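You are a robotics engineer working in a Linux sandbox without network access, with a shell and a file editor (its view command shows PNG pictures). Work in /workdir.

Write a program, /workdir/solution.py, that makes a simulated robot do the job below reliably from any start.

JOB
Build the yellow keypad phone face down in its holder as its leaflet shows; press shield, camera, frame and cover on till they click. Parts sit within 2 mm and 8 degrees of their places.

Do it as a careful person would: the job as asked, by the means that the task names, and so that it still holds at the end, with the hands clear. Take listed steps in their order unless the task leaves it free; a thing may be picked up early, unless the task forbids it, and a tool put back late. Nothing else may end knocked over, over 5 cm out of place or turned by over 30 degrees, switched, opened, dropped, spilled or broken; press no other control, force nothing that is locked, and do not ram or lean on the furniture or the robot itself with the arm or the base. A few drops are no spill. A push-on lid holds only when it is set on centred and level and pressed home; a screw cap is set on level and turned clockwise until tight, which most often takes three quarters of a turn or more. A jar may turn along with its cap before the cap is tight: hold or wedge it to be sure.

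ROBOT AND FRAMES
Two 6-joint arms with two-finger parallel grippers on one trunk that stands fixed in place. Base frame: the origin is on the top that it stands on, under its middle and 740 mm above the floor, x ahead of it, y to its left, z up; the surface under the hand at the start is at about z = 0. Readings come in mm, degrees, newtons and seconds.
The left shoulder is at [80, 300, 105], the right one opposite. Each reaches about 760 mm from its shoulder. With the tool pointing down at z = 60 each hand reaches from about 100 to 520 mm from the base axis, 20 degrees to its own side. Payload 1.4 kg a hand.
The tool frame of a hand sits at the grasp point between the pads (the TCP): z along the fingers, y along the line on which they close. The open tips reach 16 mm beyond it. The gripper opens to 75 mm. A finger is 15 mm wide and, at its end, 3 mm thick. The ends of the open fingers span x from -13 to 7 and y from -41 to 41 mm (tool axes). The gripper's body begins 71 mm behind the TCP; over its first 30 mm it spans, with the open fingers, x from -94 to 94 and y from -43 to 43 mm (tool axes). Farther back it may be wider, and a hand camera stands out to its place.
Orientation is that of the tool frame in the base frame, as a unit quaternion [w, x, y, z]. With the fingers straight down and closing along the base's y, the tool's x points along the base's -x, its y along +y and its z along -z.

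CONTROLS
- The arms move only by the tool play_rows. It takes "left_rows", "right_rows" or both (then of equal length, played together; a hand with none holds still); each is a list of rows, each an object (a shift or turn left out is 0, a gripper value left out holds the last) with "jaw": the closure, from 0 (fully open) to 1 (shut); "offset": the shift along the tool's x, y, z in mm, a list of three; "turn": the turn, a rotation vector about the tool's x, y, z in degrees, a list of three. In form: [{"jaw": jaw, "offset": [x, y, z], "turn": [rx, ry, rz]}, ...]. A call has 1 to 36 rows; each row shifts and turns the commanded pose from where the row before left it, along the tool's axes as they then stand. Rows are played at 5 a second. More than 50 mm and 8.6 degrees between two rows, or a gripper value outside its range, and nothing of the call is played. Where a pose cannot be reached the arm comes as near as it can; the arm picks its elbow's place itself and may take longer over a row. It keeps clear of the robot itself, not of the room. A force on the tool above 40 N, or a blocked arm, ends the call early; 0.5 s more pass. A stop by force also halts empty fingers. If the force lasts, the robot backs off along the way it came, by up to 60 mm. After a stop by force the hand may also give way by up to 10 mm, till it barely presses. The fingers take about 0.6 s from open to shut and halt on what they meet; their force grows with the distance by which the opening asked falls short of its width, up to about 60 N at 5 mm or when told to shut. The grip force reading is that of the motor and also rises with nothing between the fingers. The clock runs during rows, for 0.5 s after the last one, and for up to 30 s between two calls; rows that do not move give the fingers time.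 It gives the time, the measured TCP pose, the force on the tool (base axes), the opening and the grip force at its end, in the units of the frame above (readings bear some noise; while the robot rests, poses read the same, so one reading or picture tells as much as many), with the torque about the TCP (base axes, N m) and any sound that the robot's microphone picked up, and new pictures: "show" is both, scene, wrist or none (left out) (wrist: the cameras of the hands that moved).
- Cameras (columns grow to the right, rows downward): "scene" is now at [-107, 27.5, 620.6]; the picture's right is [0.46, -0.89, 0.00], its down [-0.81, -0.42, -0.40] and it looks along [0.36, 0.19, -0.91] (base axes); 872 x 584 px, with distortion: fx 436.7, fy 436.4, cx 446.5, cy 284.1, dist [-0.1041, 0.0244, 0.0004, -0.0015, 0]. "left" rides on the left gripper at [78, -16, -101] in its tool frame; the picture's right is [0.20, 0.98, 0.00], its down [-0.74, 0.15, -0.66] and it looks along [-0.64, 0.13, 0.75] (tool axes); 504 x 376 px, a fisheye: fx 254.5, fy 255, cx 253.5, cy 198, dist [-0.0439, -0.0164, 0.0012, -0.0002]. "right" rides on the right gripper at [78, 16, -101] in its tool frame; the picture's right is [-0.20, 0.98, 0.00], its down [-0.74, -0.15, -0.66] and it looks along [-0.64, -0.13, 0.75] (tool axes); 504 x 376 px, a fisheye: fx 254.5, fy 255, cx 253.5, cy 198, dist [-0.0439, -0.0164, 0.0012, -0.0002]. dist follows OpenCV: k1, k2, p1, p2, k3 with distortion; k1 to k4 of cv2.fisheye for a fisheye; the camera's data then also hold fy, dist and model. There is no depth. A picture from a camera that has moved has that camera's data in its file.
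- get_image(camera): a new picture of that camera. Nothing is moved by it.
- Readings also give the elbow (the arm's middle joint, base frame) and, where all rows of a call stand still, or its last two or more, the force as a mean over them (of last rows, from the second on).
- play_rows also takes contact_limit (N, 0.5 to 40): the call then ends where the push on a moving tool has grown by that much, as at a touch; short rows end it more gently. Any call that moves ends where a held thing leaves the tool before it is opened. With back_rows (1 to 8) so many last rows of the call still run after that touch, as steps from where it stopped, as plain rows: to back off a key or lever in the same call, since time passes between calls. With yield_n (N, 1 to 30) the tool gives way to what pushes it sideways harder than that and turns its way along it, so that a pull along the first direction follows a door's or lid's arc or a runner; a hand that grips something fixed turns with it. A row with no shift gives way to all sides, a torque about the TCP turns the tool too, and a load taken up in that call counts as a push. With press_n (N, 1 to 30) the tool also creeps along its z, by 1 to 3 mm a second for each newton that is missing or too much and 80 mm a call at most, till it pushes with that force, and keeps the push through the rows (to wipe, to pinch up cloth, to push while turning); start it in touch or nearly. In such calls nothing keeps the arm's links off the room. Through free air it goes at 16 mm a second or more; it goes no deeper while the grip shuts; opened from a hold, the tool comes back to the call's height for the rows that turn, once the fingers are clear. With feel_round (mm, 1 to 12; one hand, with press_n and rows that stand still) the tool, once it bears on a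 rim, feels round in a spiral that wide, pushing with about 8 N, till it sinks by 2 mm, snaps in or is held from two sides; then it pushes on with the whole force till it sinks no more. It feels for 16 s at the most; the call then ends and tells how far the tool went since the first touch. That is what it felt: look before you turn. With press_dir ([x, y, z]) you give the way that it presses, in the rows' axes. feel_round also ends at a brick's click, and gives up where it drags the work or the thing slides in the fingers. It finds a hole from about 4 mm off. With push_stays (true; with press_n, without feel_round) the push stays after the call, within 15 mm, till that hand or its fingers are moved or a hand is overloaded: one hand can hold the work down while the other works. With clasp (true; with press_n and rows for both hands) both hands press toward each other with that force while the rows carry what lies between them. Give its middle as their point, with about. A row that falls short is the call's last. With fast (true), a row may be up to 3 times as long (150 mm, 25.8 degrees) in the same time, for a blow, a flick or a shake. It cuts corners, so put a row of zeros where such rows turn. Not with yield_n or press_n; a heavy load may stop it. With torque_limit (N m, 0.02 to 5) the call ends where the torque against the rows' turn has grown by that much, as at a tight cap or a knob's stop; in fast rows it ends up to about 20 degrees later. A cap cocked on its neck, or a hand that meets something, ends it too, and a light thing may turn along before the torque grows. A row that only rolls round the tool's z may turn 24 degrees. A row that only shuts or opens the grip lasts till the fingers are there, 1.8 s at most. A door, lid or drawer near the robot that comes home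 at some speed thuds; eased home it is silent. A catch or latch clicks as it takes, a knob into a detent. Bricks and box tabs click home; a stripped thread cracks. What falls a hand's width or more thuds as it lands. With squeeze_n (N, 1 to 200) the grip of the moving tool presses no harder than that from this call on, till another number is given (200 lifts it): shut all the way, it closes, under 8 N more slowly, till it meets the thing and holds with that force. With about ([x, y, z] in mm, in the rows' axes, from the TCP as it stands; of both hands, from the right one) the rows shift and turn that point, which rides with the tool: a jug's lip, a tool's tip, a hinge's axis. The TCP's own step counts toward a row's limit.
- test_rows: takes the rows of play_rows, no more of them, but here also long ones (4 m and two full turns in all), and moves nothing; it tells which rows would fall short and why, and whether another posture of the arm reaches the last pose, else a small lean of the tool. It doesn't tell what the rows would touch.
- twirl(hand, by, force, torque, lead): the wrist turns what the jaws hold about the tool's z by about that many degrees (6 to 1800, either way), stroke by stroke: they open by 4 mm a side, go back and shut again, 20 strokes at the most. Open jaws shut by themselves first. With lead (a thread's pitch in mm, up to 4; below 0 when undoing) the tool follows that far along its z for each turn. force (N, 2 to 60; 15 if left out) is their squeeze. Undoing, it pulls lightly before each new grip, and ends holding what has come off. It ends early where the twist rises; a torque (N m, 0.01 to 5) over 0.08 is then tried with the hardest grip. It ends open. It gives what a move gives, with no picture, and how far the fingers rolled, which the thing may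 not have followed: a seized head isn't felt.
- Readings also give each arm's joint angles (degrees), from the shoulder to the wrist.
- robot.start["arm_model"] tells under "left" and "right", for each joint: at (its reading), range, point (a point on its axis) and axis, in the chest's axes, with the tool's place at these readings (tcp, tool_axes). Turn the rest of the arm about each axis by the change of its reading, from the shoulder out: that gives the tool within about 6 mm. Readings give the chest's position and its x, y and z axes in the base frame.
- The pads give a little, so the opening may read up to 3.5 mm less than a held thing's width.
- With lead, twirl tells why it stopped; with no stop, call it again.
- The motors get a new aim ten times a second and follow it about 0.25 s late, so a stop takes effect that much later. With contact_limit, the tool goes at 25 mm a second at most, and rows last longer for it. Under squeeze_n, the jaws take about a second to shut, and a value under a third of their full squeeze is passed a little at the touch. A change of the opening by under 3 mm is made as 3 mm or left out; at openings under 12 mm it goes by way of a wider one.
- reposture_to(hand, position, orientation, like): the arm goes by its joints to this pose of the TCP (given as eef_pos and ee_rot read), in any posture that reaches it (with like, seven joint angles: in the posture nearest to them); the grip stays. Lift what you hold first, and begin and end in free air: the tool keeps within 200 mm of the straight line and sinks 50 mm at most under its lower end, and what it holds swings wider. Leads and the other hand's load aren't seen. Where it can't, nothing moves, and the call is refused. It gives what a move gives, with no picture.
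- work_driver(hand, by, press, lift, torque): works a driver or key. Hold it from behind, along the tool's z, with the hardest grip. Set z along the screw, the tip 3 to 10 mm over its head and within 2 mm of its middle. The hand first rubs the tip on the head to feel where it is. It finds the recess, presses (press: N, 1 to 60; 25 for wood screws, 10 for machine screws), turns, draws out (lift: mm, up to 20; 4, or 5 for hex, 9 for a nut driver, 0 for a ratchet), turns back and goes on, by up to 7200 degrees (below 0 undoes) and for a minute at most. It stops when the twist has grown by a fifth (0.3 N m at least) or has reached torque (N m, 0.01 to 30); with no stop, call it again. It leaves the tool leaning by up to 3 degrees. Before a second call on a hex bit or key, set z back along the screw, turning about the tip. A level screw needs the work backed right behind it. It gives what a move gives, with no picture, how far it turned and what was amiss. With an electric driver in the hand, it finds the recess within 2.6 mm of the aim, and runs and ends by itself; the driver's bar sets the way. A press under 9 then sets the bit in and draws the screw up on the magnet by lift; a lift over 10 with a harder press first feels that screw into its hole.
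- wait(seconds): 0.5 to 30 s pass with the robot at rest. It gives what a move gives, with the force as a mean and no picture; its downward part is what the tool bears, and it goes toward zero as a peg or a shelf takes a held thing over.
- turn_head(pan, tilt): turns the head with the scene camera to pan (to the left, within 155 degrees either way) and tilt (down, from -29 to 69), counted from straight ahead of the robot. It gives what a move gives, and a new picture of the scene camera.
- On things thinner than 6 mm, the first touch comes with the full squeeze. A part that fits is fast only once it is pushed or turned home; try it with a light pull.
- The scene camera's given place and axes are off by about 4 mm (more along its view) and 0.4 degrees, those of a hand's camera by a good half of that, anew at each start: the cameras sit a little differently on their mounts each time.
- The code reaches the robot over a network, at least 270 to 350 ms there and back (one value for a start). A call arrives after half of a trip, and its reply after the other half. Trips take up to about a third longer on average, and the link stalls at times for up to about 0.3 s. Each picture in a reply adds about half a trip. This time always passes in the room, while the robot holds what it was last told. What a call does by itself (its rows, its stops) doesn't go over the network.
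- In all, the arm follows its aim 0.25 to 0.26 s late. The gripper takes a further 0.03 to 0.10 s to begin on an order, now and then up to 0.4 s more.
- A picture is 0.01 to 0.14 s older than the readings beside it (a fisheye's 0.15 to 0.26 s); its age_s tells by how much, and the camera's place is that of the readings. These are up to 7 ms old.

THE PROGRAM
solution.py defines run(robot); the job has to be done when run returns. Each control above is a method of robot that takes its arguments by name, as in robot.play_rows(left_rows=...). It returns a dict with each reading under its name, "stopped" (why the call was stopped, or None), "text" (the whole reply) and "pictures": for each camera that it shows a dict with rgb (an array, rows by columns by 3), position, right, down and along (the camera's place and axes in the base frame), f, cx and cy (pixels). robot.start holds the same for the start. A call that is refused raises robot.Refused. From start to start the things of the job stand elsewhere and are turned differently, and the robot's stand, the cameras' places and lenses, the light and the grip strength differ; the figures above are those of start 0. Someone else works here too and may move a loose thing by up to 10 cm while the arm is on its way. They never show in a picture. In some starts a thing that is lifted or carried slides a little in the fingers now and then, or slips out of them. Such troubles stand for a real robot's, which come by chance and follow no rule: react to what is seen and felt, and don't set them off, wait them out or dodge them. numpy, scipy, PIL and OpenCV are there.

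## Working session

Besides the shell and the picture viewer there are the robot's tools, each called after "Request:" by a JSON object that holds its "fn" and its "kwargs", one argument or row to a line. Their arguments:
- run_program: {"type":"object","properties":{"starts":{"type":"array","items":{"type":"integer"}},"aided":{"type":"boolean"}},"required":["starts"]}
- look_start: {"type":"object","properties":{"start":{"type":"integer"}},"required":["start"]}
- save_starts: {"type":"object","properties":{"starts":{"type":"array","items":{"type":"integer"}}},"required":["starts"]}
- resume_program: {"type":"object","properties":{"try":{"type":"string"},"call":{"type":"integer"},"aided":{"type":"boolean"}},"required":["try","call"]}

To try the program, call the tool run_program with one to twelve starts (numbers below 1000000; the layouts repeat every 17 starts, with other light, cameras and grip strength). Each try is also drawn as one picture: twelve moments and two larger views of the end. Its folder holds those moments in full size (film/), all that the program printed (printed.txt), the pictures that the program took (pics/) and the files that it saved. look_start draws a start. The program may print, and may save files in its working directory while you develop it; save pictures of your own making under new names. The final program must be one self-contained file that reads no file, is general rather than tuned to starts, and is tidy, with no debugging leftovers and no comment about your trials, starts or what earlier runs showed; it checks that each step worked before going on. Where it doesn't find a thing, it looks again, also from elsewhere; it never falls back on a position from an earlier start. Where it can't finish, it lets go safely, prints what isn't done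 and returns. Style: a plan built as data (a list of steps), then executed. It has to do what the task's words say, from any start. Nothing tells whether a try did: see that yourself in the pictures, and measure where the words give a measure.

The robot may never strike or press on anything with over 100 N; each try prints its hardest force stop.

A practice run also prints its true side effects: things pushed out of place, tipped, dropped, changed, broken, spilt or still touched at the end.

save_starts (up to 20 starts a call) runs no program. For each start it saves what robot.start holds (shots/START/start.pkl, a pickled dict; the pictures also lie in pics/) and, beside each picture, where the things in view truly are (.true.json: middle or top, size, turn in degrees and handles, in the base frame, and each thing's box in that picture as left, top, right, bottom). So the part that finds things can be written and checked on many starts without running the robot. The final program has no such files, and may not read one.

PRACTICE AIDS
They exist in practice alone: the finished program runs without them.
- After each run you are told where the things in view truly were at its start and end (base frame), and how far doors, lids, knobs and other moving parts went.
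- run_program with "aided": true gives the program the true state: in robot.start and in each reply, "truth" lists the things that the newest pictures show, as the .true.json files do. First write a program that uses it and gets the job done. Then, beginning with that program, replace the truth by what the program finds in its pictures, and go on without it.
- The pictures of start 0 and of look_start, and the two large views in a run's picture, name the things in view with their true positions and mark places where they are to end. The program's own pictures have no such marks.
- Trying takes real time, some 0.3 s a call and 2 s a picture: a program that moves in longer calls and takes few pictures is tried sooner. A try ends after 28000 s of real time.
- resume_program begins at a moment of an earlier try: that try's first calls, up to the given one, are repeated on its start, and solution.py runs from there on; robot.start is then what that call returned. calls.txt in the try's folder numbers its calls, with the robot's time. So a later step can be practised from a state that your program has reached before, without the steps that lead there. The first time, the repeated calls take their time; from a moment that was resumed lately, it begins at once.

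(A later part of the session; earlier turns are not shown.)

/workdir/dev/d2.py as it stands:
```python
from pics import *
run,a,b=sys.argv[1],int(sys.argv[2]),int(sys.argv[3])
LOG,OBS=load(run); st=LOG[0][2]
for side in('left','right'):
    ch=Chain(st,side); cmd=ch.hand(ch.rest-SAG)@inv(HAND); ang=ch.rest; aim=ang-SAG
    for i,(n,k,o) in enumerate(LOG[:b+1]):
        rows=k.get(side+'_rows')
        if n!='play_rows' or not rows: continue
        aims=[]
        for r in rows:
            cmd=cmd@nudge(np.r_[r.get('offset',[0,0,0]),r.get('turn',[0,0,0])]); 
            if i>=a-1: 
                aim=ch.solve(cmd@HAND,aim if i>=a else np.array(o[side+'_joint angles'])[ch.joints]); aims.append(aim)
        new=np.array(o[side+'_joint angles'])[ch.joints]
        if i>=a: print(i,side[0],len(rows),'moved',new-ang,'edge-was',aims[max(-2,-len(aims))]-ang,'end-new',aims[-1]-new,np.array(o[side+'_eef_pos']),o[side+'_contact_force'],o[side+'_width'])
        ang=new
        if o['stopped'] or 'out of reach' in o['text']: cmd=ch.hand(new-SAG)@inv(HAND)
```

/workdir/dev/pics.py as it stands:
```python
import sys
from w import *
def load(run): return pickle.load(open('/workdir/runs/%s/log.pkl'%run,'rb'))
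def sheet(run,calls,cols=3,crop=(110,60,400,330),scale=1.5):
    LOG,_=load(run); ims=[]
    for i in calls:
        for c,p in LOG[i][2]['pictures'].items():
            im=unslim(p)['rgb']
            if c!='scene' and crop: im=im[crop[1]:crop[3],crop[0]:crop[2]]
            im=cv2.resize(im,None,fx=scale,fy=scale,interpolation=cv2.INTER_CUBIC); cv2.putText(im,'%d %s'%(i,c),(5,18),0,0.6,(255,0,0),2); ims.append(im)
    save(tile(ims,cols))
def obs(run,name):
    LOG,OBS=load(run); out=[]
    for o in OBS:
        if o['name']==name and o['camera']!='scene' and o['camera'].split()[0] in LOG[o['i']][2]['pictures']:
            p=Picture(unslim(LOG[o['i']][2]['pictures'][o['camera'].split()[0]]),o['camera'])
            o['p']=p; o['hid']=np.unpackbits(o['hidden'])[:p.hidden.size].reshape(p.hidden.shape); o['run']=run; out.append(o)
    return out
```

```bash
cd /workdir/runs; for s in 2 4 14 0; do echo "== $s"; grep -v "   see" 028_start$s/lines.txt | grep -E "TROUBLE|FOUND|PRESSED|END" | cut -c1-200; done; grep -v "   see" 028_start2/lines.txt | awk '/===== fit sim/{p=1} p' | cut -c1-220 | head -60
```

```text
== 2
[21] TROUBLE None
[98]  FOUND display small rack [498.6  -19.89   8.49  32.54  -1.82 170.14] [[500.0, -19.0, 10.0], [0.0, 20.0], 174.0, 23]
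[112]  FOUND display housing rack [ 333.34  292.35    6.15    0.01    0.02 -121.72] [[332.0, 292.0, 8.0], [6.0, 10.0], -122.0, 0]
[200] PRESSED camera True
[206]  FOUND shield None [117.65  16.88   0.02  -0.07   0.02  56.52] [[118.0, 17.0, 2.0], [0.0, 4.0], -123.0, 0]
[207] TROUBLE the shield is not where it was
[216]  FOUND shield None [185.66  69.58  -0.    -0.03  -0.01 107.73] [[186.0, 70.0, 2.0], [0.0, 4.0], -72.0, 0]
[248] PRESSED shield True
[281]  FOUND lamp None [511.88 251.92   0.06  -0.    -0.     3.42] [[512.0, 253.0, 2.0], [0.0, 4.0], -177.0, 0]
[309]  FOUND sim small rack [481.54  -8.3   13.03   0.01   0.01 -90.17] [[481.0, -7.0, 13.0], [13.0, 14.0], -90.0, 0]
[315] TROUBLE the left arm stopped short: stopped in row 6 (left hand): the held thing left the tool; the commanded pose is now the measured one
[487] TROUBLE None
[489] END cpu 1269.71 wall in calls 2649.80 all 3979.86
== 4
[110]  FOUND display small rack [ 135.51 -206.3     3.3    -6.09   -4.97   99.7 ] [[135.0, -206.0, 5.0], [0.0, 10.0], 100.0, 6]
[219] PRESSED camera True
[225]  FOUND shield None [ 484.36 -121.36    0.02    0.     -0.01   32.9 ] [[483.0, -122.0, 2.0], [0.0, 4.0], 33.0, 0]
[255] PRESSED shield True
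[301]  FOUND lamp None [485.68 -22.04   0.01   0.    -0.    91.9 ] [[485.0, -22.0, 2.0], [0.0, 4.0], -89.0, 0]
[437] PRESSED frame True
[493] PRESSED cover True
[496] TROUBLE None
[498] END cpu 403.20 wall in calls 1953.54 all 2408.64
== 14
[22] TROUBLE None
[102]  FOUND display None [408.02  35.14  -0.01  -0.    -0.   -97.86] [[407.0, 33.0, 2.0], [0.0, 4.0], -98.0, 0]
[205] PRESSED camera True
[211]  FOUND shield None [ 417.2  -376.39   -0.01    0.01   -0.    151.15] [[416.0, -377.0, 2.0], [0.0, 4.0], -29.0, 0]
[250] PRESSED shield True
[299]  FOUND lamp on its side small rack [ 440.12 -346.      0.03    0.      0.    -28.18] [[439.0, -347.0, 4.0], [0.0, 8.0], 151.0, 90]
[316]  FOUND lamp small rack [ 286.   -225.62   12.92   -0.      0.     39.54] [[285.0, -227.0, 15.0], [13.0, 17.0], 40.0, 0]
[345] TROUBLE the right arm stopped short: stopped in row 1 (right hand): the held thing left the tool; the commanded pose is now the measured one
[354]  FOUND sim holder [ 337.7  -133.69   29.62   -0.08   -0.09  -84.66] [[337.0, -135.0, 30.0], [29.0, 32.0], -85.0, 4]
[497] PRESSED frame True
[587] PRESSED cover True
[590] TROUBLE None
[592] END cpu 504.82 wall in calls 2401.16 all 2962.81
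== 0
[21] TROUBLE None
[94]  FOUND display None [163.5  164.19  -0.02  -0.01   0.01 -85.08] [[162.0, 165.0, 2.0], [0.0, 4.0], -85.0, 0]
[180] PRESSED camera True
[187]  FOUND shield None [427.23 241.22   0.01   0.01  -0.02 173.68] [[425.0, 242.0, 2.0], [0.0, 4.0], -6.0, 0]
[211] PRESSED shield True
[287]  FOUND lamp small rack [460.15 -28.26   7.26  13.95 -21.75  -3.16] [[457.0, -27.0, 8.0], [6.0, 10.0], 88.0, 0]
[407] PRESSED frame True
[455] PRESSED cover True
[458] TROUBLE None
[460] END cpu 477.85 wall in calls 1931.64 all 2454.88
[299] ===== fit sim
[300]  scout [160.   200.41   0.  ] 0 sim [('sim', 0.21, [255.0, 169.0, 8.0]), ('sim', 0.18, [258.0, 169.0, 10.0])]
[301]  scout [310.   200.41   0.  ] 0 sim [('sim', 0.26, [382.0, 168.0, 35.0]), ('sim', 0.1, [259.0, 169.0, -2.0])]
[301]  scout [310.   200.41   0.  ] 0 sim [('sim', 0.45, [377.0, 162.0, 34.0]), ('sim', 0.38, [380.0, 161.0, 32.0])]
[302]  scout [460.   200.41   0.  ] 0 sim [('sim', 0.4, [430.0, 169.0, 9.0]), ('sim', 0.19, [431.0, 176.0, 0.0])]
[302]  scout [460.   200.41   0.  ] 0 sim [('sim', 0.39, [376.0, 166.0, 52.0]), ('sim', 0.37, [376.0, 167.0, 56.0])]
[303]  scout [460.    50.41   0.  ] 0 sim [('sim', 0.78, [482.0, -9.0, 12.0]), ('sim', 0.62, [485.0, -12.0, 8.0])]
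[303]  scout [460.    50.41   0.  ] 0 sim [('sim', 0.24, [380.0, 161.0, 32.0]), ('sim', 0.24, [379.0, 160.0, 34.0])]
[306]  confirm sim 0.87 [481.38  -8.4   13.04  -0.67   2.15 -89.89] 2.03 3 [[481.0, -7.0, 13.0], [13.0, 14.0], -90.0, 0]
[309]  confirm sim 0.87 [481.57  -8.32  13.02   0.6    0.44 -90.17] 0.67 3 [[481.0, -7.0, 13.0], [13.0, 14.0], -90.0, 0]
[309]  FOUND sim small rack [481.54  -8.3   13.03   0.01   0.01 -90.17] [[481.0, -7.0, 13.0], [13.0, 14.0], -90.0, 0]
[309] left sim kind (0, 90, 1) hold [  0.     4.01   2.37  27.41 -27.41  86.94] open 37 clear 5.50 to board [  0.  -10.    1.1   0.    0.    0. ] tip 0.00 cost 55.48
[313]   pick err [ 0.26 -0.5   0.17 -0.3  -0.04  0.18]
[315] TROUBLE the left arm stopped short: stopped in row 6 (left hand): the held thing left the tool; the commanded pose is now the measured one
[318]  scout [460.    -8.65   0.  ] 0 sim [('sim', 0.36, [480.0, -17.0, 12.0]), ('sim', 0.2, [487.0, -20.0, 5.0])]
[321]  confirm sim 0.40 [480.29 -17.1   12.92   5.71   1.11 108.23] 4.99 3 [[479.0, -16.0, 13.0], [13.0, 14.0], 106.0, 180]
[324]  confirm sim 0.34 [480.35 -17.07  12.87   3.43   0.07 108.65] 2.94 3 [[479.0, -16.0, 13.0], [13.0, 14.0], 106.0, 180]
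[326]  scout [421.5  -68.65   0.  ] 0 sim [('sim', 0.42, [483.0, -15.0, 10.0]), ('sim', 0.23, [492.0, -18.0, 3.0])]
[327]  scout [460.   -68.65   0.  ] 0 sim [('sim', 0.38, [483.0, -15.0, 11.0]), ('sim', 0.15, [490.0, -20.0, 6.0])]
[329]  scout [460.    51.35   0.  ] 0 sim [('sim', 0.41, [480.0, -16.0, 13.0]), ('sim', 0.39, [371.0, 82.0, 12.0])]
[329]  scout [460.    51.35   0.  ] 0 sim [('sim', 0.44, [380.0, 162.0, 33.0]), ('sim', 0.41, [380.0, 162.0, 33.0])]
[330]  scout [421.5   51.35   0.  ] 0 sim [('sim', 0.39, [481.0, -17.0, 12.0]), ('sim', 0.2, [484.0, -21.0, 10.0])]
[330]  scout [421.5   51.35   0.  ] 0 sim [('sim', 0.46, [377.0, 160.0, 40.0]), ('sim', 0.45, [376.0, 159.0, 43.0])]
[333]  confirm sim 0.39 [379.39 161.68  32.54  14.08  -6.22 -87.7 ] 13.92 3 [[479.0, -16.0, 13.0], [13.0, 14.0], 106.0, 180]
[336]  confirm sim 0.37 [378.95 161.61  31.98  12.37  -9.35 -91.08] 13.91 3 [[479.0, -16.0, 13.0], [13.0, 14.0], 106.0, 180]
[339]  confirm sim 0.35 [480.9  -16.71  12.55   9.79   1.71 107.73] 8.54 3 [[479.0, -16.0, 13.0], [13.0, 14.0], 106.0, 180]
[342]  confirm sim 0.35 [480.69 -16.79  12.69   3.28   1.03 107.55] 2.95 3 [[479.0, -16.0, 13.0], [13.0, 14.0], 106.0, 180]
[345]  confirm sim 0.21 [370.72  82.34  12.54  -4.6  -23.06 -92.25] 21.02 3 [[479.0, -16.0, 13.0], [13.0, 14.0], 106.0, 180]
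[346]  scout [460.    -8.65   0.  ] 75 sim [('sim', 0.4, [482.0, -15.0, 10.0]), ('sim', 0.38, [564.0, 64.0, 10.0])]
[347]  scout [460.    -8.65   0.  ] -75 sim [('sim', 0.41, [481.0, -18.0, 11.0]), ('sim', 0.29, [563.0, 43.0, 9.0])]
[350]  confirm sim 0.33 [480.3  -16.39  12.61  13.17   4.83 105.71] 12.11 3 [[479.0, -16.0, 13.0], [13.0, 14.0], 106.0, 180]
[353]  confirm sim 0.33 [480.56 -16.28  12.87   3.02   0.53 105.97] 2.65 3 [[479.0, -16.0, 13.0], [13.0, 14.0], 106.0, 180]
[354]  scout [310.    50.41   0.  ] 0 sim [('sim', 0.33, [290.0, -0.0, 12.0]), ('sim', 0.25, [290.0, 2.0, 13.0])]
[354]  scout [310.    50.41   0.  ] 0 sim [('sim', 0.43, [380.0, 161.0, 31.0]), ('sim', 0.43, [378.0, 161.0, 34.0])]
[355]  scout [160.    50.41   0.  ] 0 sim [('sim', 0.2, [266.0, 59.0, 8.0]), ('sim', 0.19, [262.0, 60.0, 11.0])]
[357]  scout [160.   -99.59   0.  ] 0 sim [('sim', 0.25, [255.0, -11.0, 13.0]), ('sim', 0.24, [241.0, -95.0, 12.0])]
[358]  scout [310.   -99.59   0.  ] 0 sim [('sim', 0.31, [288.0, -18.0, 16.0]), ('sim', 0.29, [290.0, -14.0, 11.0])]
[359]  scout [460.   -99.59   0.  ] 0 sim [('sim', 0.31, [403.0, -8.0, 13.0]), ('sim', 0.19, [490.0, -21.0, 7.0])]
[361]  scout [460.   350.41   0.  ] 0 sim [('sim', 0.24, [413.0, 280.0, 6.0]), ('sim', 0.09, [560.0, 403.0, 8.0])]
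[362]  scout [310.   350.41   0.  ] 0 sim [('sim', 0.2, [374.0, 271.0, 8.0]), ('sim', 0.11, [383.0, 274.0, 13.0])]
[363]  scout [160.   350.41   0.  ] 0 sim [('sim', 0.07, [220.0, 457.0, 2.0]), ('sim', 0.06, [262.0, 424.0, 5.0])]
[364]  scout [160.   200.41   0.  ] 0 sim [('sim', 0.36, [269.0, 166.0, 3.0]), ('sim', 0.33, [267.0, 166.0, 5.0])]
[365]  scout [310.   200.41   0.  ] 0 sim [('sim', 0.18, [240.0, 99.0, 5.0]), ('sim', 0.11, [269.0, 166.0, 4.0])]
[365]  scout [310.   200.41   0.  ] 0 sim [('sim', 0.44, [380.0, 161.0, 31.0]), ('sim', 0.39, [380.0, 161.0, 31.0])]
[366]  scout [460.   200.41   0.  ] 0 sim [('sim', 0.4, [431.0, 170.0, 9.0]), ('sim', 0.2, [433.0, 177.0, 2.0])]
[366]  scout [460.   200.41   0.  ] 0 sim [('sim', 0.41, [377.0, 166.0, 52.0]), ('sim', 0.37, [377.0, 167.0, 55.0])]
[367]  scout [460.    50.41   0.  ] 0 sim [('sim', 0.39, [481.0, -17.0, 13.0]), ('sim', 0.36, [402.0, -9.0, 13.0])]
[367]  scout [460.    50.41   0.  ] 0 sim [('sim', 0.39, [380.0, 161.0, 35.0]), ('sim', 0.24, [380.0, 161.0, 32.0])]
[370]  confirm sim 0.40 [379.24 161.14  32.3   10.9   -7.94 -90.41] 12.12 3 [[479.0, -16.0, 13.0], [13.0, 14.0], 106.0, 180]
[373]  confirm sim 0.35 [378.43 162.3   33.77  -6.6  -19.21  91.69] 18.19 3 [[479.0, -16.0, 13.0], [13.0, 14.0], 106.0, 180]
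[376]  confirm sim 0.17 [433.76 161.41   1.22  -2.59   0.52  89.64] 2.38 3 [[479.0, -16.0, 13.0], [13.0, 14.0], 106.0, 180]
[379]  confirm sim 0.34 [480.54 -17.06  12.58  11.04   2.65 108.65] 9.73 3 [[479.0, -16.0, 13.0], [13.0, 14.0], 106.0, 180]
[382]  confirm sim 0.35 [480.81 -17.01  13.04   4.07  -0.05 109.52] 3.48 3 [[479.0, -16.0, 13.0], [13.0, 14.0], 106.0, 180]
[383]  scout [322.28 336.07   0.  ] 75 sim [('sim', 0.14, [297.0, 251.0, 14.0]), ('sim', 0.04, [296.0, 251.0, 10.0])]
[384]  scout [322.28 336.07   0.  ] -75 sim [('sim', 0.09, [344.0, 438.0, 14.0]), ('sim', 0.04, [344.0, 441.0, 8.0])]
[385]  scout [283.13 501.5    0.  ] 75 sim [('sim', 0.09, [327.0, 505.0, 12.0]), ('sim', 0.07, [343.0, 437.0, 13.0])]
[386]  scout [283.13 501.5    0.  ] -75 sim [('sim', 0.12, [258.0, 416.0, 10.0]), ('sim', 0.07, [224.0, 563.0, 6.0])]
[387]  scout [300.73  34.36   0.  ] 75 sim [('sim', 0.27, [290.0, -8.0, 9.0]), ('sim', 0.25, [289.0, 0.0, 17.0])]
[388]  scout [300.73  34.36   0.  ] -75 sim [('sim', 0.33, [289.0, -2.0, 10.0]), ('sim', 0.3, [290.0, 1.0, 13.0])]
[389]  scout [430.72  33.94   0.  ] 75 sim [('sim', 0.37, [481.0, -16.0, 11.0]), ('sim', 0.24, [486.0, -17.0, 4.0])]
```

```bash
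cd /workdir/dev; cat look.py | head -30; awk -F'[][]' '$2>=309 && $2<=318' ../runs/028_start2/lines.txt | cut -c1-200; python d2.py 028_start2 309 318; python look.py 028_start2 "range(309,319)" "(481,-10,13)"
```

```text
from pics import *
def around(run,calls,point,size=110,scale=2.8,cols=5):
    LOG,OBS=load(run); ims=[]
    for i in calls:
        for cam,p in LOG[i][2]['pictures'].items():
            P=Picture(unslim(p),cam); u=P.project(carry(inv(P.read),point)); im=unslim(p)['rgb']
            if 20<u[0]<im.shape[1]-20 and 20<u[1]<im.shape[0]-20:
                im=cv2.resize(cv2.getRectSubPix(im,(size,size),tuple(map(float,u))),None,fx=scale,fy=scale,interpolation=cv2.INTER_CUBIC); cv2.putText(im,'%d %s'%(i,cam),(5,18),0,0.6,(255,0,0),2); ims.append(im)
    save(tile(ims[:15],cols))
if __name__=='__main__': around(sys.argv[1],eval(sys.argv[2]),eval(sys.argv[3]),*map(eval,sys.argv[4:]))
[309]    see small rack m 0.79 l 0.7539305 v 0.52 s 1.35 [-0.11  0.33 -0.15  0.15  0.07 -0.12]
[309]  confirm sim 0.87 [481.57  -8.32  13.02   0.6    0.44 -90.17] 0.67 3 [[481.0, -7.0, 13.0], [13.0, 14.0], -90.0, 0]
[309]  FOUND sim small rack [481.54  -8.3   13.03   0.01   0.01 -90.17] [[481.0, -7.0, 13.0], [13.0, 14.0], -90.0, 0]
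[309] left sim kind (0, 90, 1) hold [  0.     4.01   2.37  27.41 -27.41  86.94] open 37 clear 5.50 to board [  0.  -10.    1.1   0.    0.    0. ] tip 0.00 cost 55.48
[310]    see small rack m 0.81 l 0.7013094 v 0.52 s 1.19 [ 0.2   0.13  0.62 -0.16  0.03 -0.03]
[310]    see sim m 0.90 l 0.6477494 v 1.00 s 0.78 [ 0.23 -0.51  0.28  0.09  0.06  0.42]
[311]    see small rack m 0.79 l 0.70620257 v 0.54 s 1.10 [ 0.16  0.37  0.12 -0.07  0.02 -0.03]
[311]    see sim m 0.82 l 0.5202591 v 1.00 s 0.58 [ 0.05 -0.25 -0.02 -0.02 -0.02 -0.28]
[312]    see small rack m 0.77 l 0.6695687 v 0.55 s 1.02 [-0.01 -0.14  0.18  0.01  0.15 -0.01]
[312]    see sim m 0.82 l 0.46840823 v 1.00 s 0.76 [ 0.18 -0.3   0.05  0.02  0.08  0.1 ]
[313]    see small rack m 0.76 l 0.6391117 v 0.54 s 1.20 [-0.48  0.21  0.13 -0.03  0.05 -0.01]
[313]    see sim m 0.79 l 0.41075772 v 1.00 s 0.44 [-0.09 -0.03 -0.1   0.03 -0.01  0.01]
[313]   pick err [ 0.26 -0.5   0.17 -0.3  -0.04  0.18]
[315] TROUBLE the left arm stopped short: stopped in row 6 (left hand): the held thing left the tool; the commanded pose is now the measured one
[318]    see holder m 0.85 l 0.06998502 v 0.07 s 0.58 [0.14 0.14 0.52 0.03 0.03 0.01]
[318]    see small rack m 0.81 l 0.86235714 v 0.61 s 2.30 [-0.7   0.81 -1.19  0.01  0.02  0.06]
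[318]  scout [460.    -8.65   0.  ] 0 sim [('sim', 0.36, [480.0, -17.0, 12.0]), ('sim', 0.2, [487.0, -20.0, 5.0])]
309 l 16 moved [  0.    1.1  -1.6   1.    0.  -79.8] edge-was [  0.07   0.89  -1.44   0.78   0.09 -80.37] end-new [ 0.08 -1.21  0.7  -0.58  0.09 -0.11] [490.1  15.7  77.1] [0.2, -0.3, 0.5] 74.5
310 l 16 moved [  4.6 -18.5  39.9 -34.9  22.2  75.1] edge-was [  5.1  -20.06  40.39 -35.54  23.04  75.56] end-new [ 0.15 -0.65  0.11 -0.37  0.42 -0.  ] [475.7 -11.8  61.6] [-0.8, 0.7, -0.8] 36.8
311 l 5 moved [ 0.2 -0.4  5.1 -6.2  0.4  0.7] edge-was [ 0.65 -1.68  5.3  -6.59  1.23  1.03] end-new [ 0.08 -0.29 -0.24 -0.07  0.37 -0.13] [476.7 -13.8  44.8] [1.5, -0.8, 0.0] 36.8
312 l 4 moved [ 0.1  0.8  0.  -0.2  0.1  0. ] edge-was [ 0.06  1.9  -0.16 -0.18  0.3  -0.08] end-new [-0.04  0.19 -0.17  0.02  0.2  -0.09] [475.8 -13.6  38. ] [-0.5, 1.5, -1.0] 36.8
313 l 4 moved [-0.1  0.6  0.   0.  -0.1  0. ] edge-was [ 0.04  1.43 -0.08 -0.09  0.31 -0.1 ] end-new [ 0.14 -0.13 -0.09 -0.08  0.41 -0.12] [475.5 -12.6  32.8] [0.2, 0.5, -0.8] 36.8
314 l 2 moved [0.  0.  0.  0.  0.1 0. ] edge-was [ 0.14 -0.13 -0.09 -0.08  0.41 -0.12] end-new [ 0.14 -0.13 -0.09 -0.08  0.31 -0.12] [475.5 -12.9  32.8] [-1.6, 1.0, -1.0] 23.8
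315 l 6 moved [ 0.  -1.  -4.   5.1  0.   0. ] edge-was [ 0.11 -2.09 -4.66  5.42  0.29 -0.11] end-new [ 0.1  -0.11 -0.23 -0.03  0.29 -0.11] [475.9 -12.4  57.3] [1.7, -1.0, -1.0] 9.8
316 l 3 moved [0.  0.1 0.  0.  0.  0. ] edge-was [ 0.01  0.15 -0.27  0.01  0.    0.  ] end-new [ 0.01  0.05 -0.27  0.01  0.    0.  ] [476.  -12.3  56.8] [-0.1, 1.1, 0.1] 0.0
317 l 6 moved [ 0.   0.1 -3.4  3.4  0.   0. ] edge-was [-0.02  0.44 -3.83  3.85  0.   -0.01] end-new [-0.03 -0.63 -0.    0.1   0.   -0.01] [476.4 -13.   69.8] [-1.0, 0.1, -0.6] 0.0
318 l 13 moved [ -3.    8.  -33.5  37.6 -22.1 -35.1] edge-was [ -3.37   8.04 -32.96  37.48 -22.66 -35.77] end-new [-0.37  0.04  0.54 -0.12 -0.56 -0.67] [431.8   7.1 137.4] [-1.3, 1.5, -0.7] 74.2
```

View /workdir/tmp/a.png

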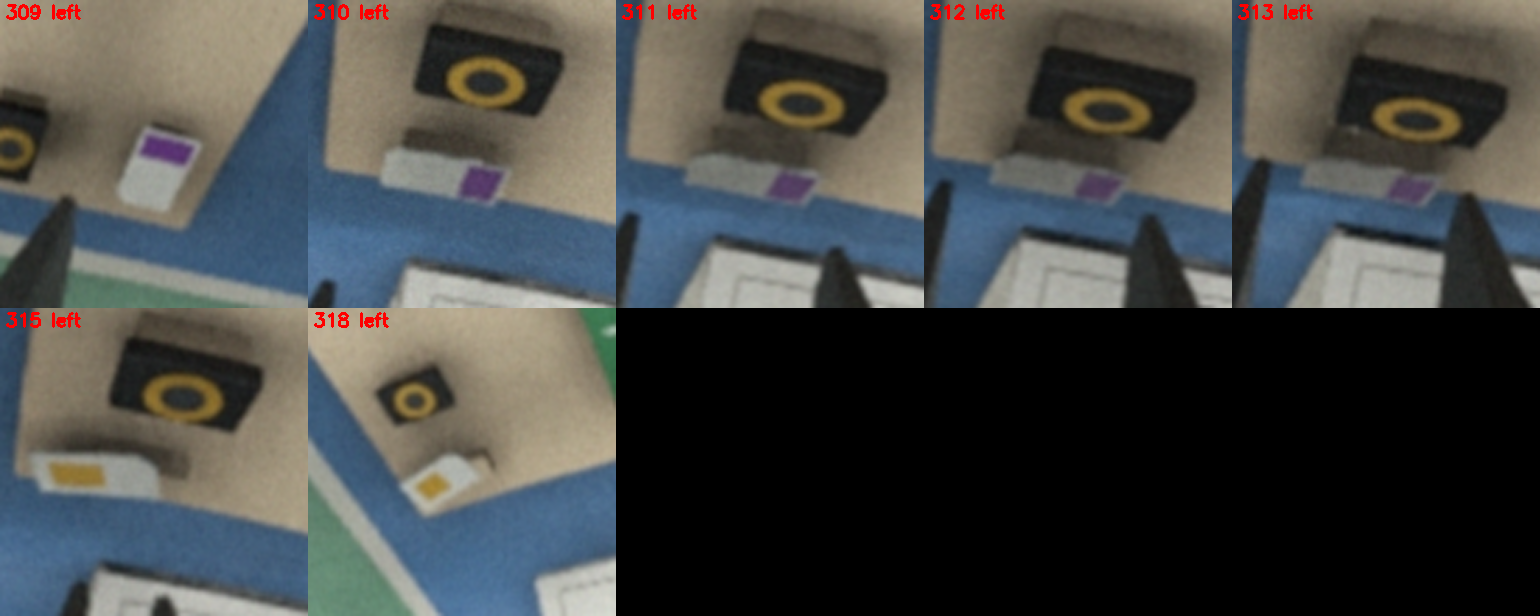

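```bash
cd /workdir/runs; for r in $(ls -d 02[0-8]_start* 01[5-9]_start*); do [ -f $r/lines.txt ] && grep -v "   see" $r/lines.txt | awk -v r=$r '/===== /{p=($0 ~ /fit sim/)} p && /kind|TROUBLE|in hand|RESULT|pick err/{print r, substr($0,1,170)}'; done | head -150
```

```text
020_start0 [539] left sim kind (1, 90) hold [  3.3    0.     0.89   0.   -20.     0.  ] open 27 clear 5.35 to board [  0.  -10.    1.1   0.    0.    0. ] cost 30.71
020_start0 [551]   pick err [-1.48  0.78  1.34 -0.38 -0.28  0.02]
020_start0 [553] TROUBLE the left arm stopped short: stopped in row 3 (left hand): the held thing left the tool; the commanded pose is now the measured one
020_start0 [562] left sim kind (1, 90) hold [  3.3    0.     0.89   0.   -20.     0.  ] open 27 clear 5.43 to board [  0.  -10.    1.1   0.    0.    0. ] cost 30.68
020_start0 [574]   pick err [-1.3   1.36 -0.66  0.36  0.41  0.2 ]
020_start0 [575] TROUBLE the fingers did not close on the sim
020_start0 [577] left sim kind (0, 90) hold [  0.     2.66   0.39  15.69 -15.69  89.  ] open 37 clear 4.88 to board [  0.  -10.    1.1   0.    0.    0. ] cost 37.79
020_start0 [584] TROUBLE the fingers do not get round the sim
020_start0 [586] left sim kind (1, 90) hold [  2.14   0.    -0.11   0.   -20.     0.  ] open 27 clear 4.38 to board [  0.  -10.    1.1   0.    0.    0. ] cost 45.67
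020_start0 [593]   pick err [ 0.56 -0.15 -0.31 -0.48 -0.32 -0.26]
020_start0 [594] TROUBLE the fingers did not close on the sim
020_start0 [596] left sim kind (0, 90) hold [  0.     2.14  -0.11  15.69 -15.69  89.  ] open 37 clear 4.31 to board [  0.  -10.    1.1   0.    0.    0. ] cost 52.78
020_start0 [609]   pick err [-1.2   0.61  3.09 -0.41 -0.45  0.05]
020_start0 [610] TROUBLE the fingers did not close on the sim
020_start0 [612] left sim kind (1, 90) hold [  2.14   0.    -0.11   0.   -20.     0.  ] open 27 clear 4.21 to board [  0.  -10.    1.1   0.    0.    0. ] cost 60.67
020_start0 [624]   pick err [-0.17  0.71  1.49 -0.71 -0.62 -0.15]
020_start0 [625] TROUBLE the fingers did not close on the sim
020_start0 [628] right sim kind (1, 270) hold [ -2.88   0.     0.4   38.96  -0.   175.73] open 27 clear 4.17 to board [  0.  -10.    1.1   0.    0.    0. ] cost 63.01
020_start0 [639]   pick err [-0.39  0.06  0.54 -0.33 -0.26 -0.12]
020_start0 [640] TROUBLE the fingers did not close on the sim
020_start0 [643] left sim kind (0, 90) hold [  0.     2.14  -0.11  15.69 -15.69  89.  ] open 37 clear 4.10 to board [  0.  -10.    1.1   0.    0.    0. ] cost 67.79
020_start0 [647] TROUBLE the sim is not where it was
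020_start0 [656] right sim kind (0, 90) hold [  0.     0.87   1.97  11.77 -11.77  89.44] open 37 clear 0.30 to small rack [ 42.1 116.6  13.    0.    0.    0. ] cost 90.23
020_start0 [662]   pick err [-1.3  -0.14 -0.27 -0.13  0.15  0.12]
020_start0 [663] TROUBLE the fingers did not close on the sim
020_start0 [665] right sim kind (0, 90) hold [  0.     0.87   1.92  11.77 -11.77  89.44] open 37 clear 0.30 to small rack [ 42.1 116.6  13.    0.    0.    0. ] cost 104.77
020_start0 [669]   pick err [ 1.63  0.45 -0.15  0.55 -0.58 -0.  ]
020_start0 [670] TROUBLE the fingers did not close on the sim
020_start0 [672] right sim kind (0, 90) hold [  0.     0.87   1.83  11.77 -11.77  89.44] open 37 clear 0.30 to small rack [ 42.1 116.6  13.    0.    0.    0. ] cost 118.84
020_start0 [674] TROUBLE the sim is not where it was
020_start0 [766] left sim kind (1, 270) hold [ -0.9   0.   -2.3   0.    0.  180. ] open 27 clear 16.64 to board [  0.  -10.    1.1   0.    0.    0. ] cost 25.98
020_start0 [768] TROUBLE the sim is not where it was
026_start1 [361] right sim kind (0, 90) hold [ 0.   0.9 -1.3  0.   0.  90. ] open 37 clear 5.32 to board [  0.  -10.    1.1   0.    0.    0. ] cost 18.04
026_start1 [364]   pick err [ 0.75  0.06  0.21  0.44  0.09 -0.05]
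026_start1 [366]   in hand [ 0.69  0.01  0.19  0.04 -0.29 -0.05] 24.30
026_start1 [367]   in hand [ 0.8   0.01  0.22  0.06 -0.43 -0.1 ] 24.30
026_start1 [411] RESULT sim [-0.2  -0.16 -0.15  1.46  1.08 -0.21] misfit 0.15 3 [[335.0, -30.0, 29.0], [29.0, 30.0], -90.0, 0]
026_start8 [371] right sim kind (1, 90) hold [ 0.9  0.  -1.3  0.   0.   0. ] open 27 clear 5.42 to board [  0.  -10.    1.1   0.    0.    0. ] cost 13.36
026_start8 [374]   pick err [-0.11 -0.52  0.25 -0.15 -0.16  0.19]
026_start8 [376]   in hand [ 0.29 -0.    0.19  0.1  -0.09 -0.09] 14.30
026_start8 [377]   in hand [ 0.35  0.01  0.01  0.17 -0.23 -0.18] 14.30
026_start8 [387] RESULT sim [ 0.09 -0.13 -0.18  1.32  1.38  0.58] misfit 0.16 3 [[335.0, -129.0, 29.0], [29.0, 30.0], -90.0, 0]
028_start0 [326] left sim kind (0, 90, 1) hold [  0.     4.01   2.37  27.41 -27.41  86.94] open 37 clear 5.55 to board [  0.  -10.    1.1   0.    0.    0. ] tip 0.00 cost 64.64
028_start0 [329]   pick err [-0.49 -0.35 -0.05 -0.29 -0.17  0.25]
028_start0 [331]   in hand [-0.49 -0.01  0.2  -0.03 -1.22 -0.04] 24.10
028_start0 [332]   in hand [-0.44 -0.01  0.17 -0.06 -1.35 -0.09] 24.10
028_start0 [345] RESULT sim [-0.02 -0.24 -0.15  1.07  0.11 -0.39] misfit -0.10 3 [[335.0, 170.0, 29.0], [29.0, 30.0], -90.0, 0]
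028_start14 [335] right sim kind (0, 90, 0) hold [ 0.    0.89 -0.19  7.85 -7.85 89.75] open 37 clear 5.37 to board [  0.  -10.    1.1   0.    0.    0. ] tip 0.00 cost 26.80
028_start14 [341]   pick err [-0.26 -0.5  -0.07 -0.23  0.13 -0.11]
028_start14 [343]   in hand [ 0.75  0.01 -0.31  0.02 -0.06 -0.06] 23.70
028_start14 [344]   in hand [ 0.66  0.02 -0.41  0.14  0.14 -0.25] 23.70
028_start14 [345] TROUBLE the right arm stopped short: stopped in row 1 (right hand): the held thing left the tool; the commanded pose is now the measured one
028_start14 [354] right sim kind (1, 90, 0) hold [  0.89   0.     1.38   0.   -10.     0.  ] open 27 clear 0.30 to small rack [ 42.1 -76.   13.    0.    0.    0. ] tip 0.00 cost 68.6
028_start14 [357]   pick err [-0.51 -0.49 -0.64 -0.2   0.26 -0.27]
028_start14 [359]   in hand [ 0.25  0.01 -1.32  0.05  1.65  0.03] 14.30
028_start14 [368] right sim kind (0, 90, 0) hold [ 0.   0.9 -1.3  0.   0.  90. ] open 37 clear 5.59 to board [  0.  -10.    1.1   0.    0.    0. ] tip 0.00 cost 14.27
028_start14 [373]   pick err [ 0.83 -0.13  0.1  -0.27  0.3  -0.55]
028_start14 [375]   in hand [ 0.78 -0.    0.13 -0.   -0.04 -0.02] 24.40
028_start14 [376]   in hand [ 0.83 -0.01  0.05  0.03 -0.19 -0.08] 24.40
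028_start14 [401] RESULT sim [-0.46  0.01  0.08  2.13  0.73  0.09] misfit 0.48 3 [[334.0, -130.0, 29.0], [29.0, 30.0], -90.0, 0]
028_start2 [309] left sim kind (0, 90, 1) hold [  0.     4.01   2.37  27.41 -27.41  86.94] open 37 clear 5.50 to board [  0.  -10.    1.1   0.    0.    0. ] tip 0.00 cost 55.48
028_start2 [313]   pick err [ 0.26 -0.5   0.17 -0.3  -0.04  0.18]
028_start2 [315] TROUBLE the left arm stopped short: stopped in row 6 (left hand): the held thing left the tool; the commanded pose is now the measured one
028_start2 [487] TROUBLE None
028_start4 [327] right sim kind (0, 90, 0) hold [ 0.   0.9 -1.3  0.   0.  90. ] open 37 clear 5.43 to board [  0.  -10.    1.1   0.    0.    0. ] tip 0.00 cost 18.56
028_start4 [332]   pick err [ 0.08 -0.19  0.13  0.04 -0.09 -0.25]
028_start4 [334]   in hand [-0.14  0.01  0.3   0.14 -0.55 -0.23] 24.20
028_start4 [335]   in hand [ 0.03  0.03  0.18  0.22 -0.33 -0.4 ] 24.20
028_start4 [363] RESULT sim [ 0.26  0.05 -0.39  1.96  0.91 -0.07] misfit -0.20 3 [[335.0, -31.0, 29.0], [29.0, 30.0], -90.0, 0]
```

```bash
cd /workdir/dev; awk -F'[][]' '$2>=334 && $2<=350' ../runs/028_start14/lines.txt | grep -v "see \(holder\|shell\|small\)" | cut -c1-200; python d2.py 028_start14 336 347; python look.py 028_start14 "range(340,355)" "(336,-132,30)"
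```

```text
[334]    see board m 0.87 l 0.69313216 v 0.89 s 1.41 [-0.    0.32 -0.07 -0.03  0.05  0.  ]
[334]    see lamp m 0.96 l 0.82741106 v 1.00 s 1.00 [ 0.34  0.03  0.53 -2.27 -1.62  1.65]
[335]    see board m 0.89 l 0.7054939 v 0.93 s 1.82 [ 0.04 -0.38 -0.02  0.08  0.04 -0.01]
[335]    see lamp m 0.96 l 0.70310247 v 1.00 s 0.92 [-0.14  0.06 -0.4  -0.39  0.73  0.5 ]
[335] RESULT lamp [ 0.06 -0.27  0.23  3.43 -0.67 -1.75] misfit 0.40 3 [[398.0, -114.0, 31.0], [29.0, 33.0], -180.0, 0]
[335] ===== fit sim
[335] right sim kind (0, 90, 0) hold [ 0.    0.89 -0.19  7.85 -7.85 89.75] open 37 clear 5.37 to board [  0.  -10.    1.1   0.    0.    0. ] tip 0.00 cost 26.80
[336]    see sim m 0.91 l 0.7609167 v 1.00 s 1.42 [ 0.28 -0.33  0.12  0.09  0.05 -0.32]
[337]    see sim m 0.91 l 0.7114351 v 1.00 s 0.79 [-0.13 -0.2  -0.03  0.07  0.01  0.14]
[338]    see sim m 0.83 l 0.66470623 v 1.00 s 0.97 [-0.11  0.04  0.32  0.03 -0.03  0.15]
[339]    see sim m 0.88 l 0.6867387 v 1.00 s 1.09 [-0.23 -0.2  -0.08  0.02  0.02 -0.04]
[340]    see sim m 0.90 l 0.71594894 v 1.00 s 1.07 [-0.19 -0.26 -0.04  0.06  0.03 -0.06]
[341]    see sim m 0.87 l 0.6704998 v 1.00 s 0.32 [-0.06 -0.1   0.03  0.02  0.    0.01]
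[341]   pick err [-0.26 -0.5  -0.07 -0.23  0.13 -0.11]
[343]    see sim m 0.59 l 0.34405106 v 0.64 s 0.96 [ 0.03  0.3   0.3   0.13 -0.04  0.06]
[343]   in hand [ 0.75  0.01 -0.31  0.02 -0.06 -0.06] 23.70
[344]    see board m 0.88 l 0.6461092 v 0.64 s 3.19 [ 0.26 -0.25  0.82 -0.32 -0.01 -0.1 ]
[344]    see sim m 0.70 l 0.5127832 v 0.64 s 1.08 [ 0.01  0.05  0.22  0.2  -0.16  0.17]
[344]   in hand [ 0.66  0.02 -0.41  0.14  0.14 -0.25] 23.70
[345] TROUBLE the right arm stopped short: stopped in row 1 (right hand): the held thing left the tool; the commanded pose is now the measured one
[348]    see housing rack m 0.82 l 0.62506205 v 0.47 s 1.42 [ 0.77 -0.36  0.45 -0.07 -0.04  0.1 ]
[348]  scout [ 337.79 -128.51    0.  ] 0 sim [('sim', 0.89, [337.0, -134.0, 31.0]), ('sim', 0.45, [340.0, -141.0, 27.0])]
[348]  scout [ 337.79 -128.51    0.  ] 0 sim [('sim', 0.88, [337.0, -134.0, 31.0]), ('sim', 0.85, [336.0, -134.0, 35.0])]
[349]    see housing rack m 0.81 l 0.6234748 v 0.47 s 1.38 [ 0.26  0.36  0.59 -0.15  0.06 -0.03]
[350]    see housing rack m 0.93 l 0.17016742 v 0.11 s 1.07 [ 0.29  0.46  0.5  -0.03  0.   -0.04]
336 r 17 moved [-31.1  -2.9   7.9 -14.4   0.5  42.8] edge-was [-31.37  -2.62   8.3  -14.73   0.46  42.96] end-new [-0.27 -0.65 -0.12 -0.02 -0.04  0.17] [ 474.  -314.9   54.1] [4.3, 0.0, 0.7] 37.0
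337 r 5 moved [-0.3 -0.9  5.2 -6.2  0.3  0.5] edge-was [-0.7  -2.04  5.56 -6.58  0.4   0.99] end-new [-0.1  -0.2  -0.17 -0.02 -0.3   0.04] [ 476.1 -317.4   37.8] [1.0, -0.2, 0.7] 37.0
338 r 4 moved [ 0.   1.5  0.  -0.1 -0.1  0. ] edge-was [-0.04  2.14 -0.16 -0.03 -0.18  0.06] end-new [-0.04 -0.29 -0.15  0.06 -0.08  0.06] [ 474.6 -316.9   27.3] [2.0, 0.5, 0.5] 37.0
339 r 4 moved [ 0.1  0.   0.  -0.1  0.1  0. ] edge-was [-0.02 -1.35 -0.12 -0.05 -0.18  0.07] end-new [-0.12 -0.41 -0.14  0.05 -0.29  0.06] [ 475.3 -316.4   27.4] [0.7, -1.0, 0.0] 37.0
340 r 4 moved [ 0.  -0.4  0.  -0.2  0.   0. ] edge-was [-0.01 -1.43 -0.14 -0.08 -0.19  0.06] end-new [-0.01 -0.04 -0.16  0.12 -0.19  0.06] [ 476.5 -316.2   29.9] [0.3, -0.1, 0.9] 37.0
341 r 4 moved [0.1 0.3 0.  0.5 0.  0. ] edge-was [ 0.02  0.97 -0.13  0.63 -0.21  0.06] end-new [-0.08 -0.23 -0.13 -0.25 -0.21  0.07] [ 474.1 -316.1   28.2] [-2.1, 0.0, -0.8] 37.0
342 r 2 moved [-0.1 -0.1  0.  -0.3 -0.1  0. ] edge-was [-0.08 -0.23 -0.13 -0.25 -0.21  0.07] end-new [ 0.02 -0.13 -0.13  0.05 -0.11  0.07] [ 475.3 -316.3   28.4] [0.4, 0.5, 0.6] 23.7
343 r 6 moved [ 0.   0.  -4.4  5.3  0.   0. ] edge-was [-0.04 -0.14 -4.95  5.44 -0.19  0.05] end-new [-0.04 -1.05 -0.06 -0.18 -0.19  0.05] [ 475.1 -316.6   47.9] [0.4, 0.5, -0.7] 23.7
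344 r 12 moved [ 32.7 -21.3  26.7  -4.    4.1  26.9] edge-was [ 32.81 -21.48  27.09  -4.48   4.3   27.21] end-new [ 0.1  -0.92 -0.1  -0.12  0.2   0.3 ] [ 333.8 -129.8   63.1] [3.1, 1.6, 0.1] 23.7
345 r 5 moved [-0.1 -0.4  0.1 -0.6 -0.1  0.2] edge-was [-0.4  -2.69  3.58 -4.82 -0.48  0.71] end-new [ 0.03 -1.58  2.99 -3.85 -0.04  0.07] [ 335.7 -129.    64.8] [0.0, -0.5, 0.1] 0.0
346 r 3 moved [0. 0. 0. 0. 0. 0.] edge-was [ 0.01  0.14 -0.26  0.    0.    0.01] end-new [ 0.01  0.14 -0.26  0.    0.    0.01] [ 335.7 -129.    64.8] [-0.3, 0.2, 0.1] 0.0
347 r 5 moved [ 0.  -0.2 -1.4  1.8  0.   0.1] edge-was [-0.01  0.26 -2.15  2.08 -0.   -0.  ] end-new [-0.01 -0.26 -0.26 -0.08  0.   -0.11] [ 335.3 -128.6   72.2] [0.2, -1.1, -0.4] 0.0
```

View /workdir/tmp/a.png

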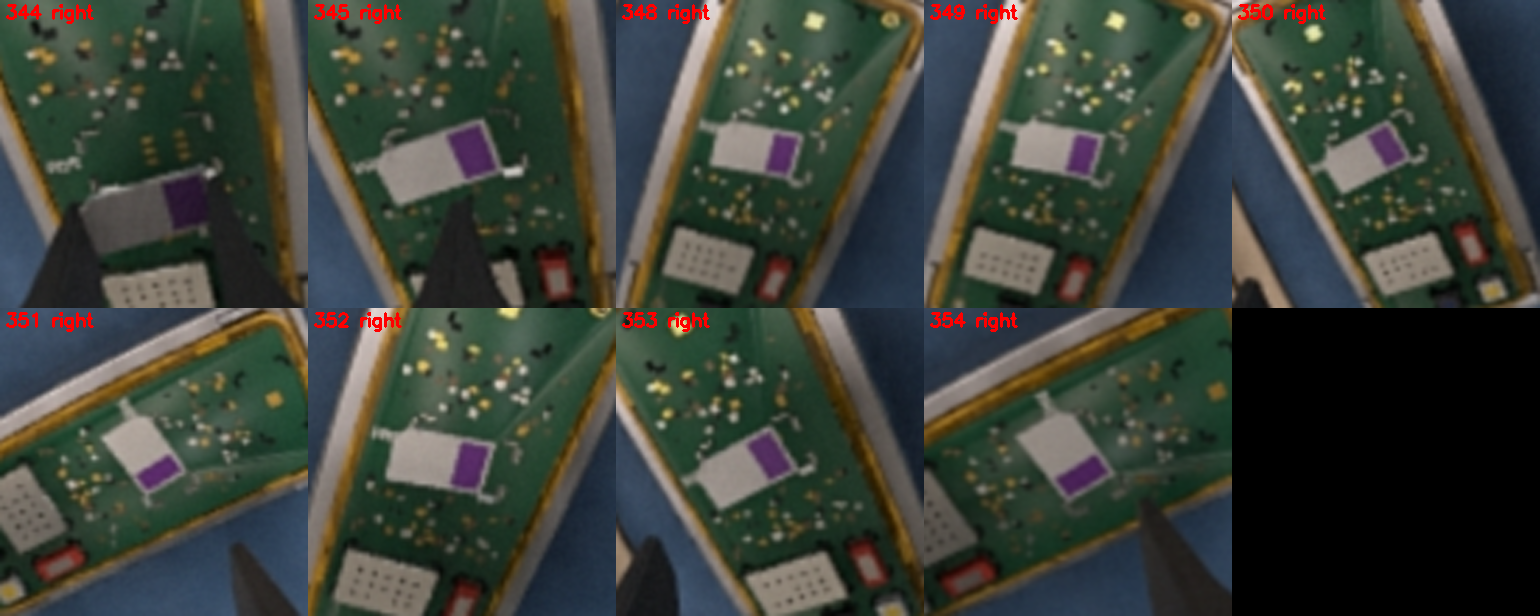

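```bash
cd /workdir/dev; cat slips.py; python slips.py 02 2>&1 | tail -50; cd ../runs; grep -h "left the tool" 02[0-8]*/lines.txt | wc -l
```

```text
import pickle,glob,sys
for f in sorted(glob.glob('/workdir/runs/0[12]*/log.pkl')):
    if f.split('/')[3]<sys.argv[1]: continue
    try: L=pickle.load(open(f,'rb'))[0]; L[0][2]
    except Exception as e: continue
    for i,(n,k,o) in enumerate(L):
        if o.get('stopped') and 'left the tool' in o['stopped']:
            side='left' if 'left hand' in o['stopped'] else 'right'; p=o[side+'_eef_pos']; before={}
            for j in range(i): before.update({t['name']:t for t in L[j][2].get('truth') or []})
            q=L[i-1][2][side+'_eef_pos']
            c=[t for t in before.values() if 'rack' not in t['name']]
            if not c: continue
            last=max(j for j in range(i) if L[j][2].get('truth')); q=L[last][2][side+'_eef_pos']
            name=min(c,key=lambda t:sum((a-b)**2 for a,b in zip(t['centre'],(q[0],q[1],q[2]-16))))['name']
            after=next((t for j in range(i+1,min(len(L),i+40)) for t in L[j][2].get('truth') or [] if t['name']==name),None)
            print(f.split('/')[3],i,name,'tcp',[round(x) for x in p],'rows',len(k.get(side+'_rows')),o['stopped'][8:17],'->',after and (after['centre'],after['tilt']))
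020_start0 553 sim card tcp [484, -37, 52] rows 5 in row 3  -> ([483.0, -25.0, 13.0], 0)
020_start14 152 circuit board tcp [320, -39, 69] rows 13 in row 7  -> ([289.0, 22.0, 11.0], 9)
020_start14 288 vibration motor tcp [382, -114, 51] rows 9 in row 5  -> ([379.0, -114.0, 32.0], 7)
020_start2 52 blue earpiece tcp [312, 37, 72] rows 12 in row 4  -> ([254.0, -4.0, 15.0], 0)
020_start8 404 shield can tcp [278, -308, 51] rows 6 in row 4  -> ([266.0, -308.0, 12.0], 152)
026_start14 109 display module tcp [256, 35, 71] rows 36 in row 21 -> ([261.0, 32.0, 15.0], 6)
026_start14 179 square camera tcp [348, -271, 73] rows 19 in row 5  -> ([351.0, -281.0, 8.0], 180)
026_start14 270 square camera tcp [395, -130, 69] rows 6 in row 6  -> ([391.0, -117.0, 33.0], 23)
028_start14 345 sim card tcp [336, -129, 65] rows 5 in row 1  -> ([337.0, -135.0, 30.0], 4)
028_start2 315 sim card tcp [476, -12, 57] rows 6 in row 6  -> ([479.0, -16.0, 13.0], 180)
10
```

```bash
cd /workdir/runs; python - <<'E'
import glob,re,collections
D=collections.defaultdict(list)
for f in sorted(glob.glob('02[1-8]*/lines.txt')):
    cur=None
    for l in open(f):
        m=re.match(r'\[(\d+)\] (left|right) ([a-z ]+) kind \((\d)',l)
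        if m: cur=[m[3],m[4],f[:3]+'/'+f.split('start')[1].split('/')[0],None,None,'']; D[m[3],m[4]].append(cur)
        m=re.match(r'\[(\d+)\]   in hand \[([^\]]*)\] ([\d.]+)',l)
        if m and cur and cur[3] is None: cur[3]=float(m[3]); cur[4]=float(m[2].split()[2])
        if cur and 'left the tool' in l: cur[5]='LOST'
for k,v in sorted(D.items()): print(k,' '.join(f"{c[3]}({c[4]:+.1f}){c[5]}" if c[3] else '-'+c[5] for c in v))
E
```

```text
('battery', '0') 37.4(-0.1) 37.1(+0.9) 37.0(-0.8) 37.0(+0.4) 37.4(-0.5)
('board', '0') 47.0(+0.4) 47.0(+0.2) 47.1(+0.5) 47.0(-0.4) 47.0(-0.6) 47.1(-0.2) 47.2(+0.4) 47.1(+0.0)
('camera', '0') 7.8(+0.5) 7.7(-0.1) 7.8(+0.2)LOST 7.8(-0.8) 7.8(+0.1) -LOST 7.8(-0.8) 7.9(-0.4) 7.8(+0.8) 8.1(-0.2) 8.0(-0.3) 7.8(+0.4)
('camera upside down', '0') 7.8(+0.2)
('cover', '0') 55.4(-0.4) 55.7(-1.0) 55.7(-1.1) 55.7(-0.0) 55.7(-0.3) 55.7(-0.2) 55.4(-1.1)
('display', '0') 41.2(-0.9) 41.0(-1.6) 41.2(-0.9) 41.2(-0.7) 41.0(+0.2) 41.2(-0.8) 41.2(-1.4) 40.9(-0.5) 41.1(-0.6) 41.1(-0.1)
('display', '1') 51.1(-0.8)LOST 51.4(-0.8) 51.1(-1.0) 51.1(-0.6)
('earpiece', '0') 15.1(+0.2) 15.0(+0.1) 15.2(-0.1) 15.2(-0.6) 15.1(+0.2) 15.2(-0.2) 15.0(+0.4) 15.1(-0.2)
('frame', '0') 55.4(-1.4) 55.4(-0.5) 55.4(+0.5) 55.4(+0.5) 55.4(+0.1) 55.4(-0.4) 55.4(+0.3)
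('keypad', '1') 46.2(+0.3) 46.2(-0.4) 46.1(-0.7) 46.0(-0.6) 46.1(+0.7) 46.2(+0.5) 46.0(+0.5) 46.2(+0.6) 46.0(+0.4)
('lamp', '0') 7.0(-1.1) 7.0(-0.2) 6.7(-0.6) 6.9(+0.1) 6.6(+0.0) 6.8(-0.6)
('lamp', '1') 6.7(-1.8)
('lamp on its side', '0') 6.9(+0.5) 7.0(-0.0) 7.0(-0.1) 6.9(-3.1)
('lamp upside down', '0') 7.0(+0.8) - -
('lamp upside down', '1') 6.8(-0.5)
('motor', '0') - 5.9(-0.3) 6.1(+0.3) 6.0(+0.1) 6.1(+0.2) 5.9(-0.7) 6.0(-0.7) 5.9(+0.1) 6.0(+0.1) 6.0(+0.2)
('motor on its side', '0') 13.9(+0.5) 13.9(-0.4)
('motor upside down', '1') 13.9(+0.1) - 13.9(-0.5) 14.3(-0.7)
('shell', '0') 55.2(-0.1) 55.0(+0.1) 55.2(-0.6) 55.1(-0.3) 55.1(+0.7) 55.0(-0.6) 55.3(+0.9) 55.2(-0.6) 55.2(-0.2) 55.2(+0.1) 54.9(+0.3) 55.1(+0.5)
('shield', '0') - - - -
('shield', '1') 17.6(-1.1) 17.3(-0.9) 17.7(-1.1) 17.4(-0.5) 17.6(-0.9) 17.7(-0.9) 17.5(-0.9) 17.4(-1.4)
('shield upside down', '0') - - - - - 25.5(-1.0)
('sim', '0') 24.3(+0.2) 24.1(+0.2) 23.7(-0.3)LOST 24.4(+0.1) -LOST 24.2(+0.3)
('sim', '1') 14.3(+0.2) 14.3(-1.3)
('speaker', '0') 21.2(-0.8) 21.3(+0.3) 21.1(+0.8)
('speaker', '1') 14.1(+0.3) 14.1(+0.8) 14.2(+0.6) 14.0(-0.6)
('speaker upside down', '0') 21.1(+0.2) 21.4(+0.1)
```

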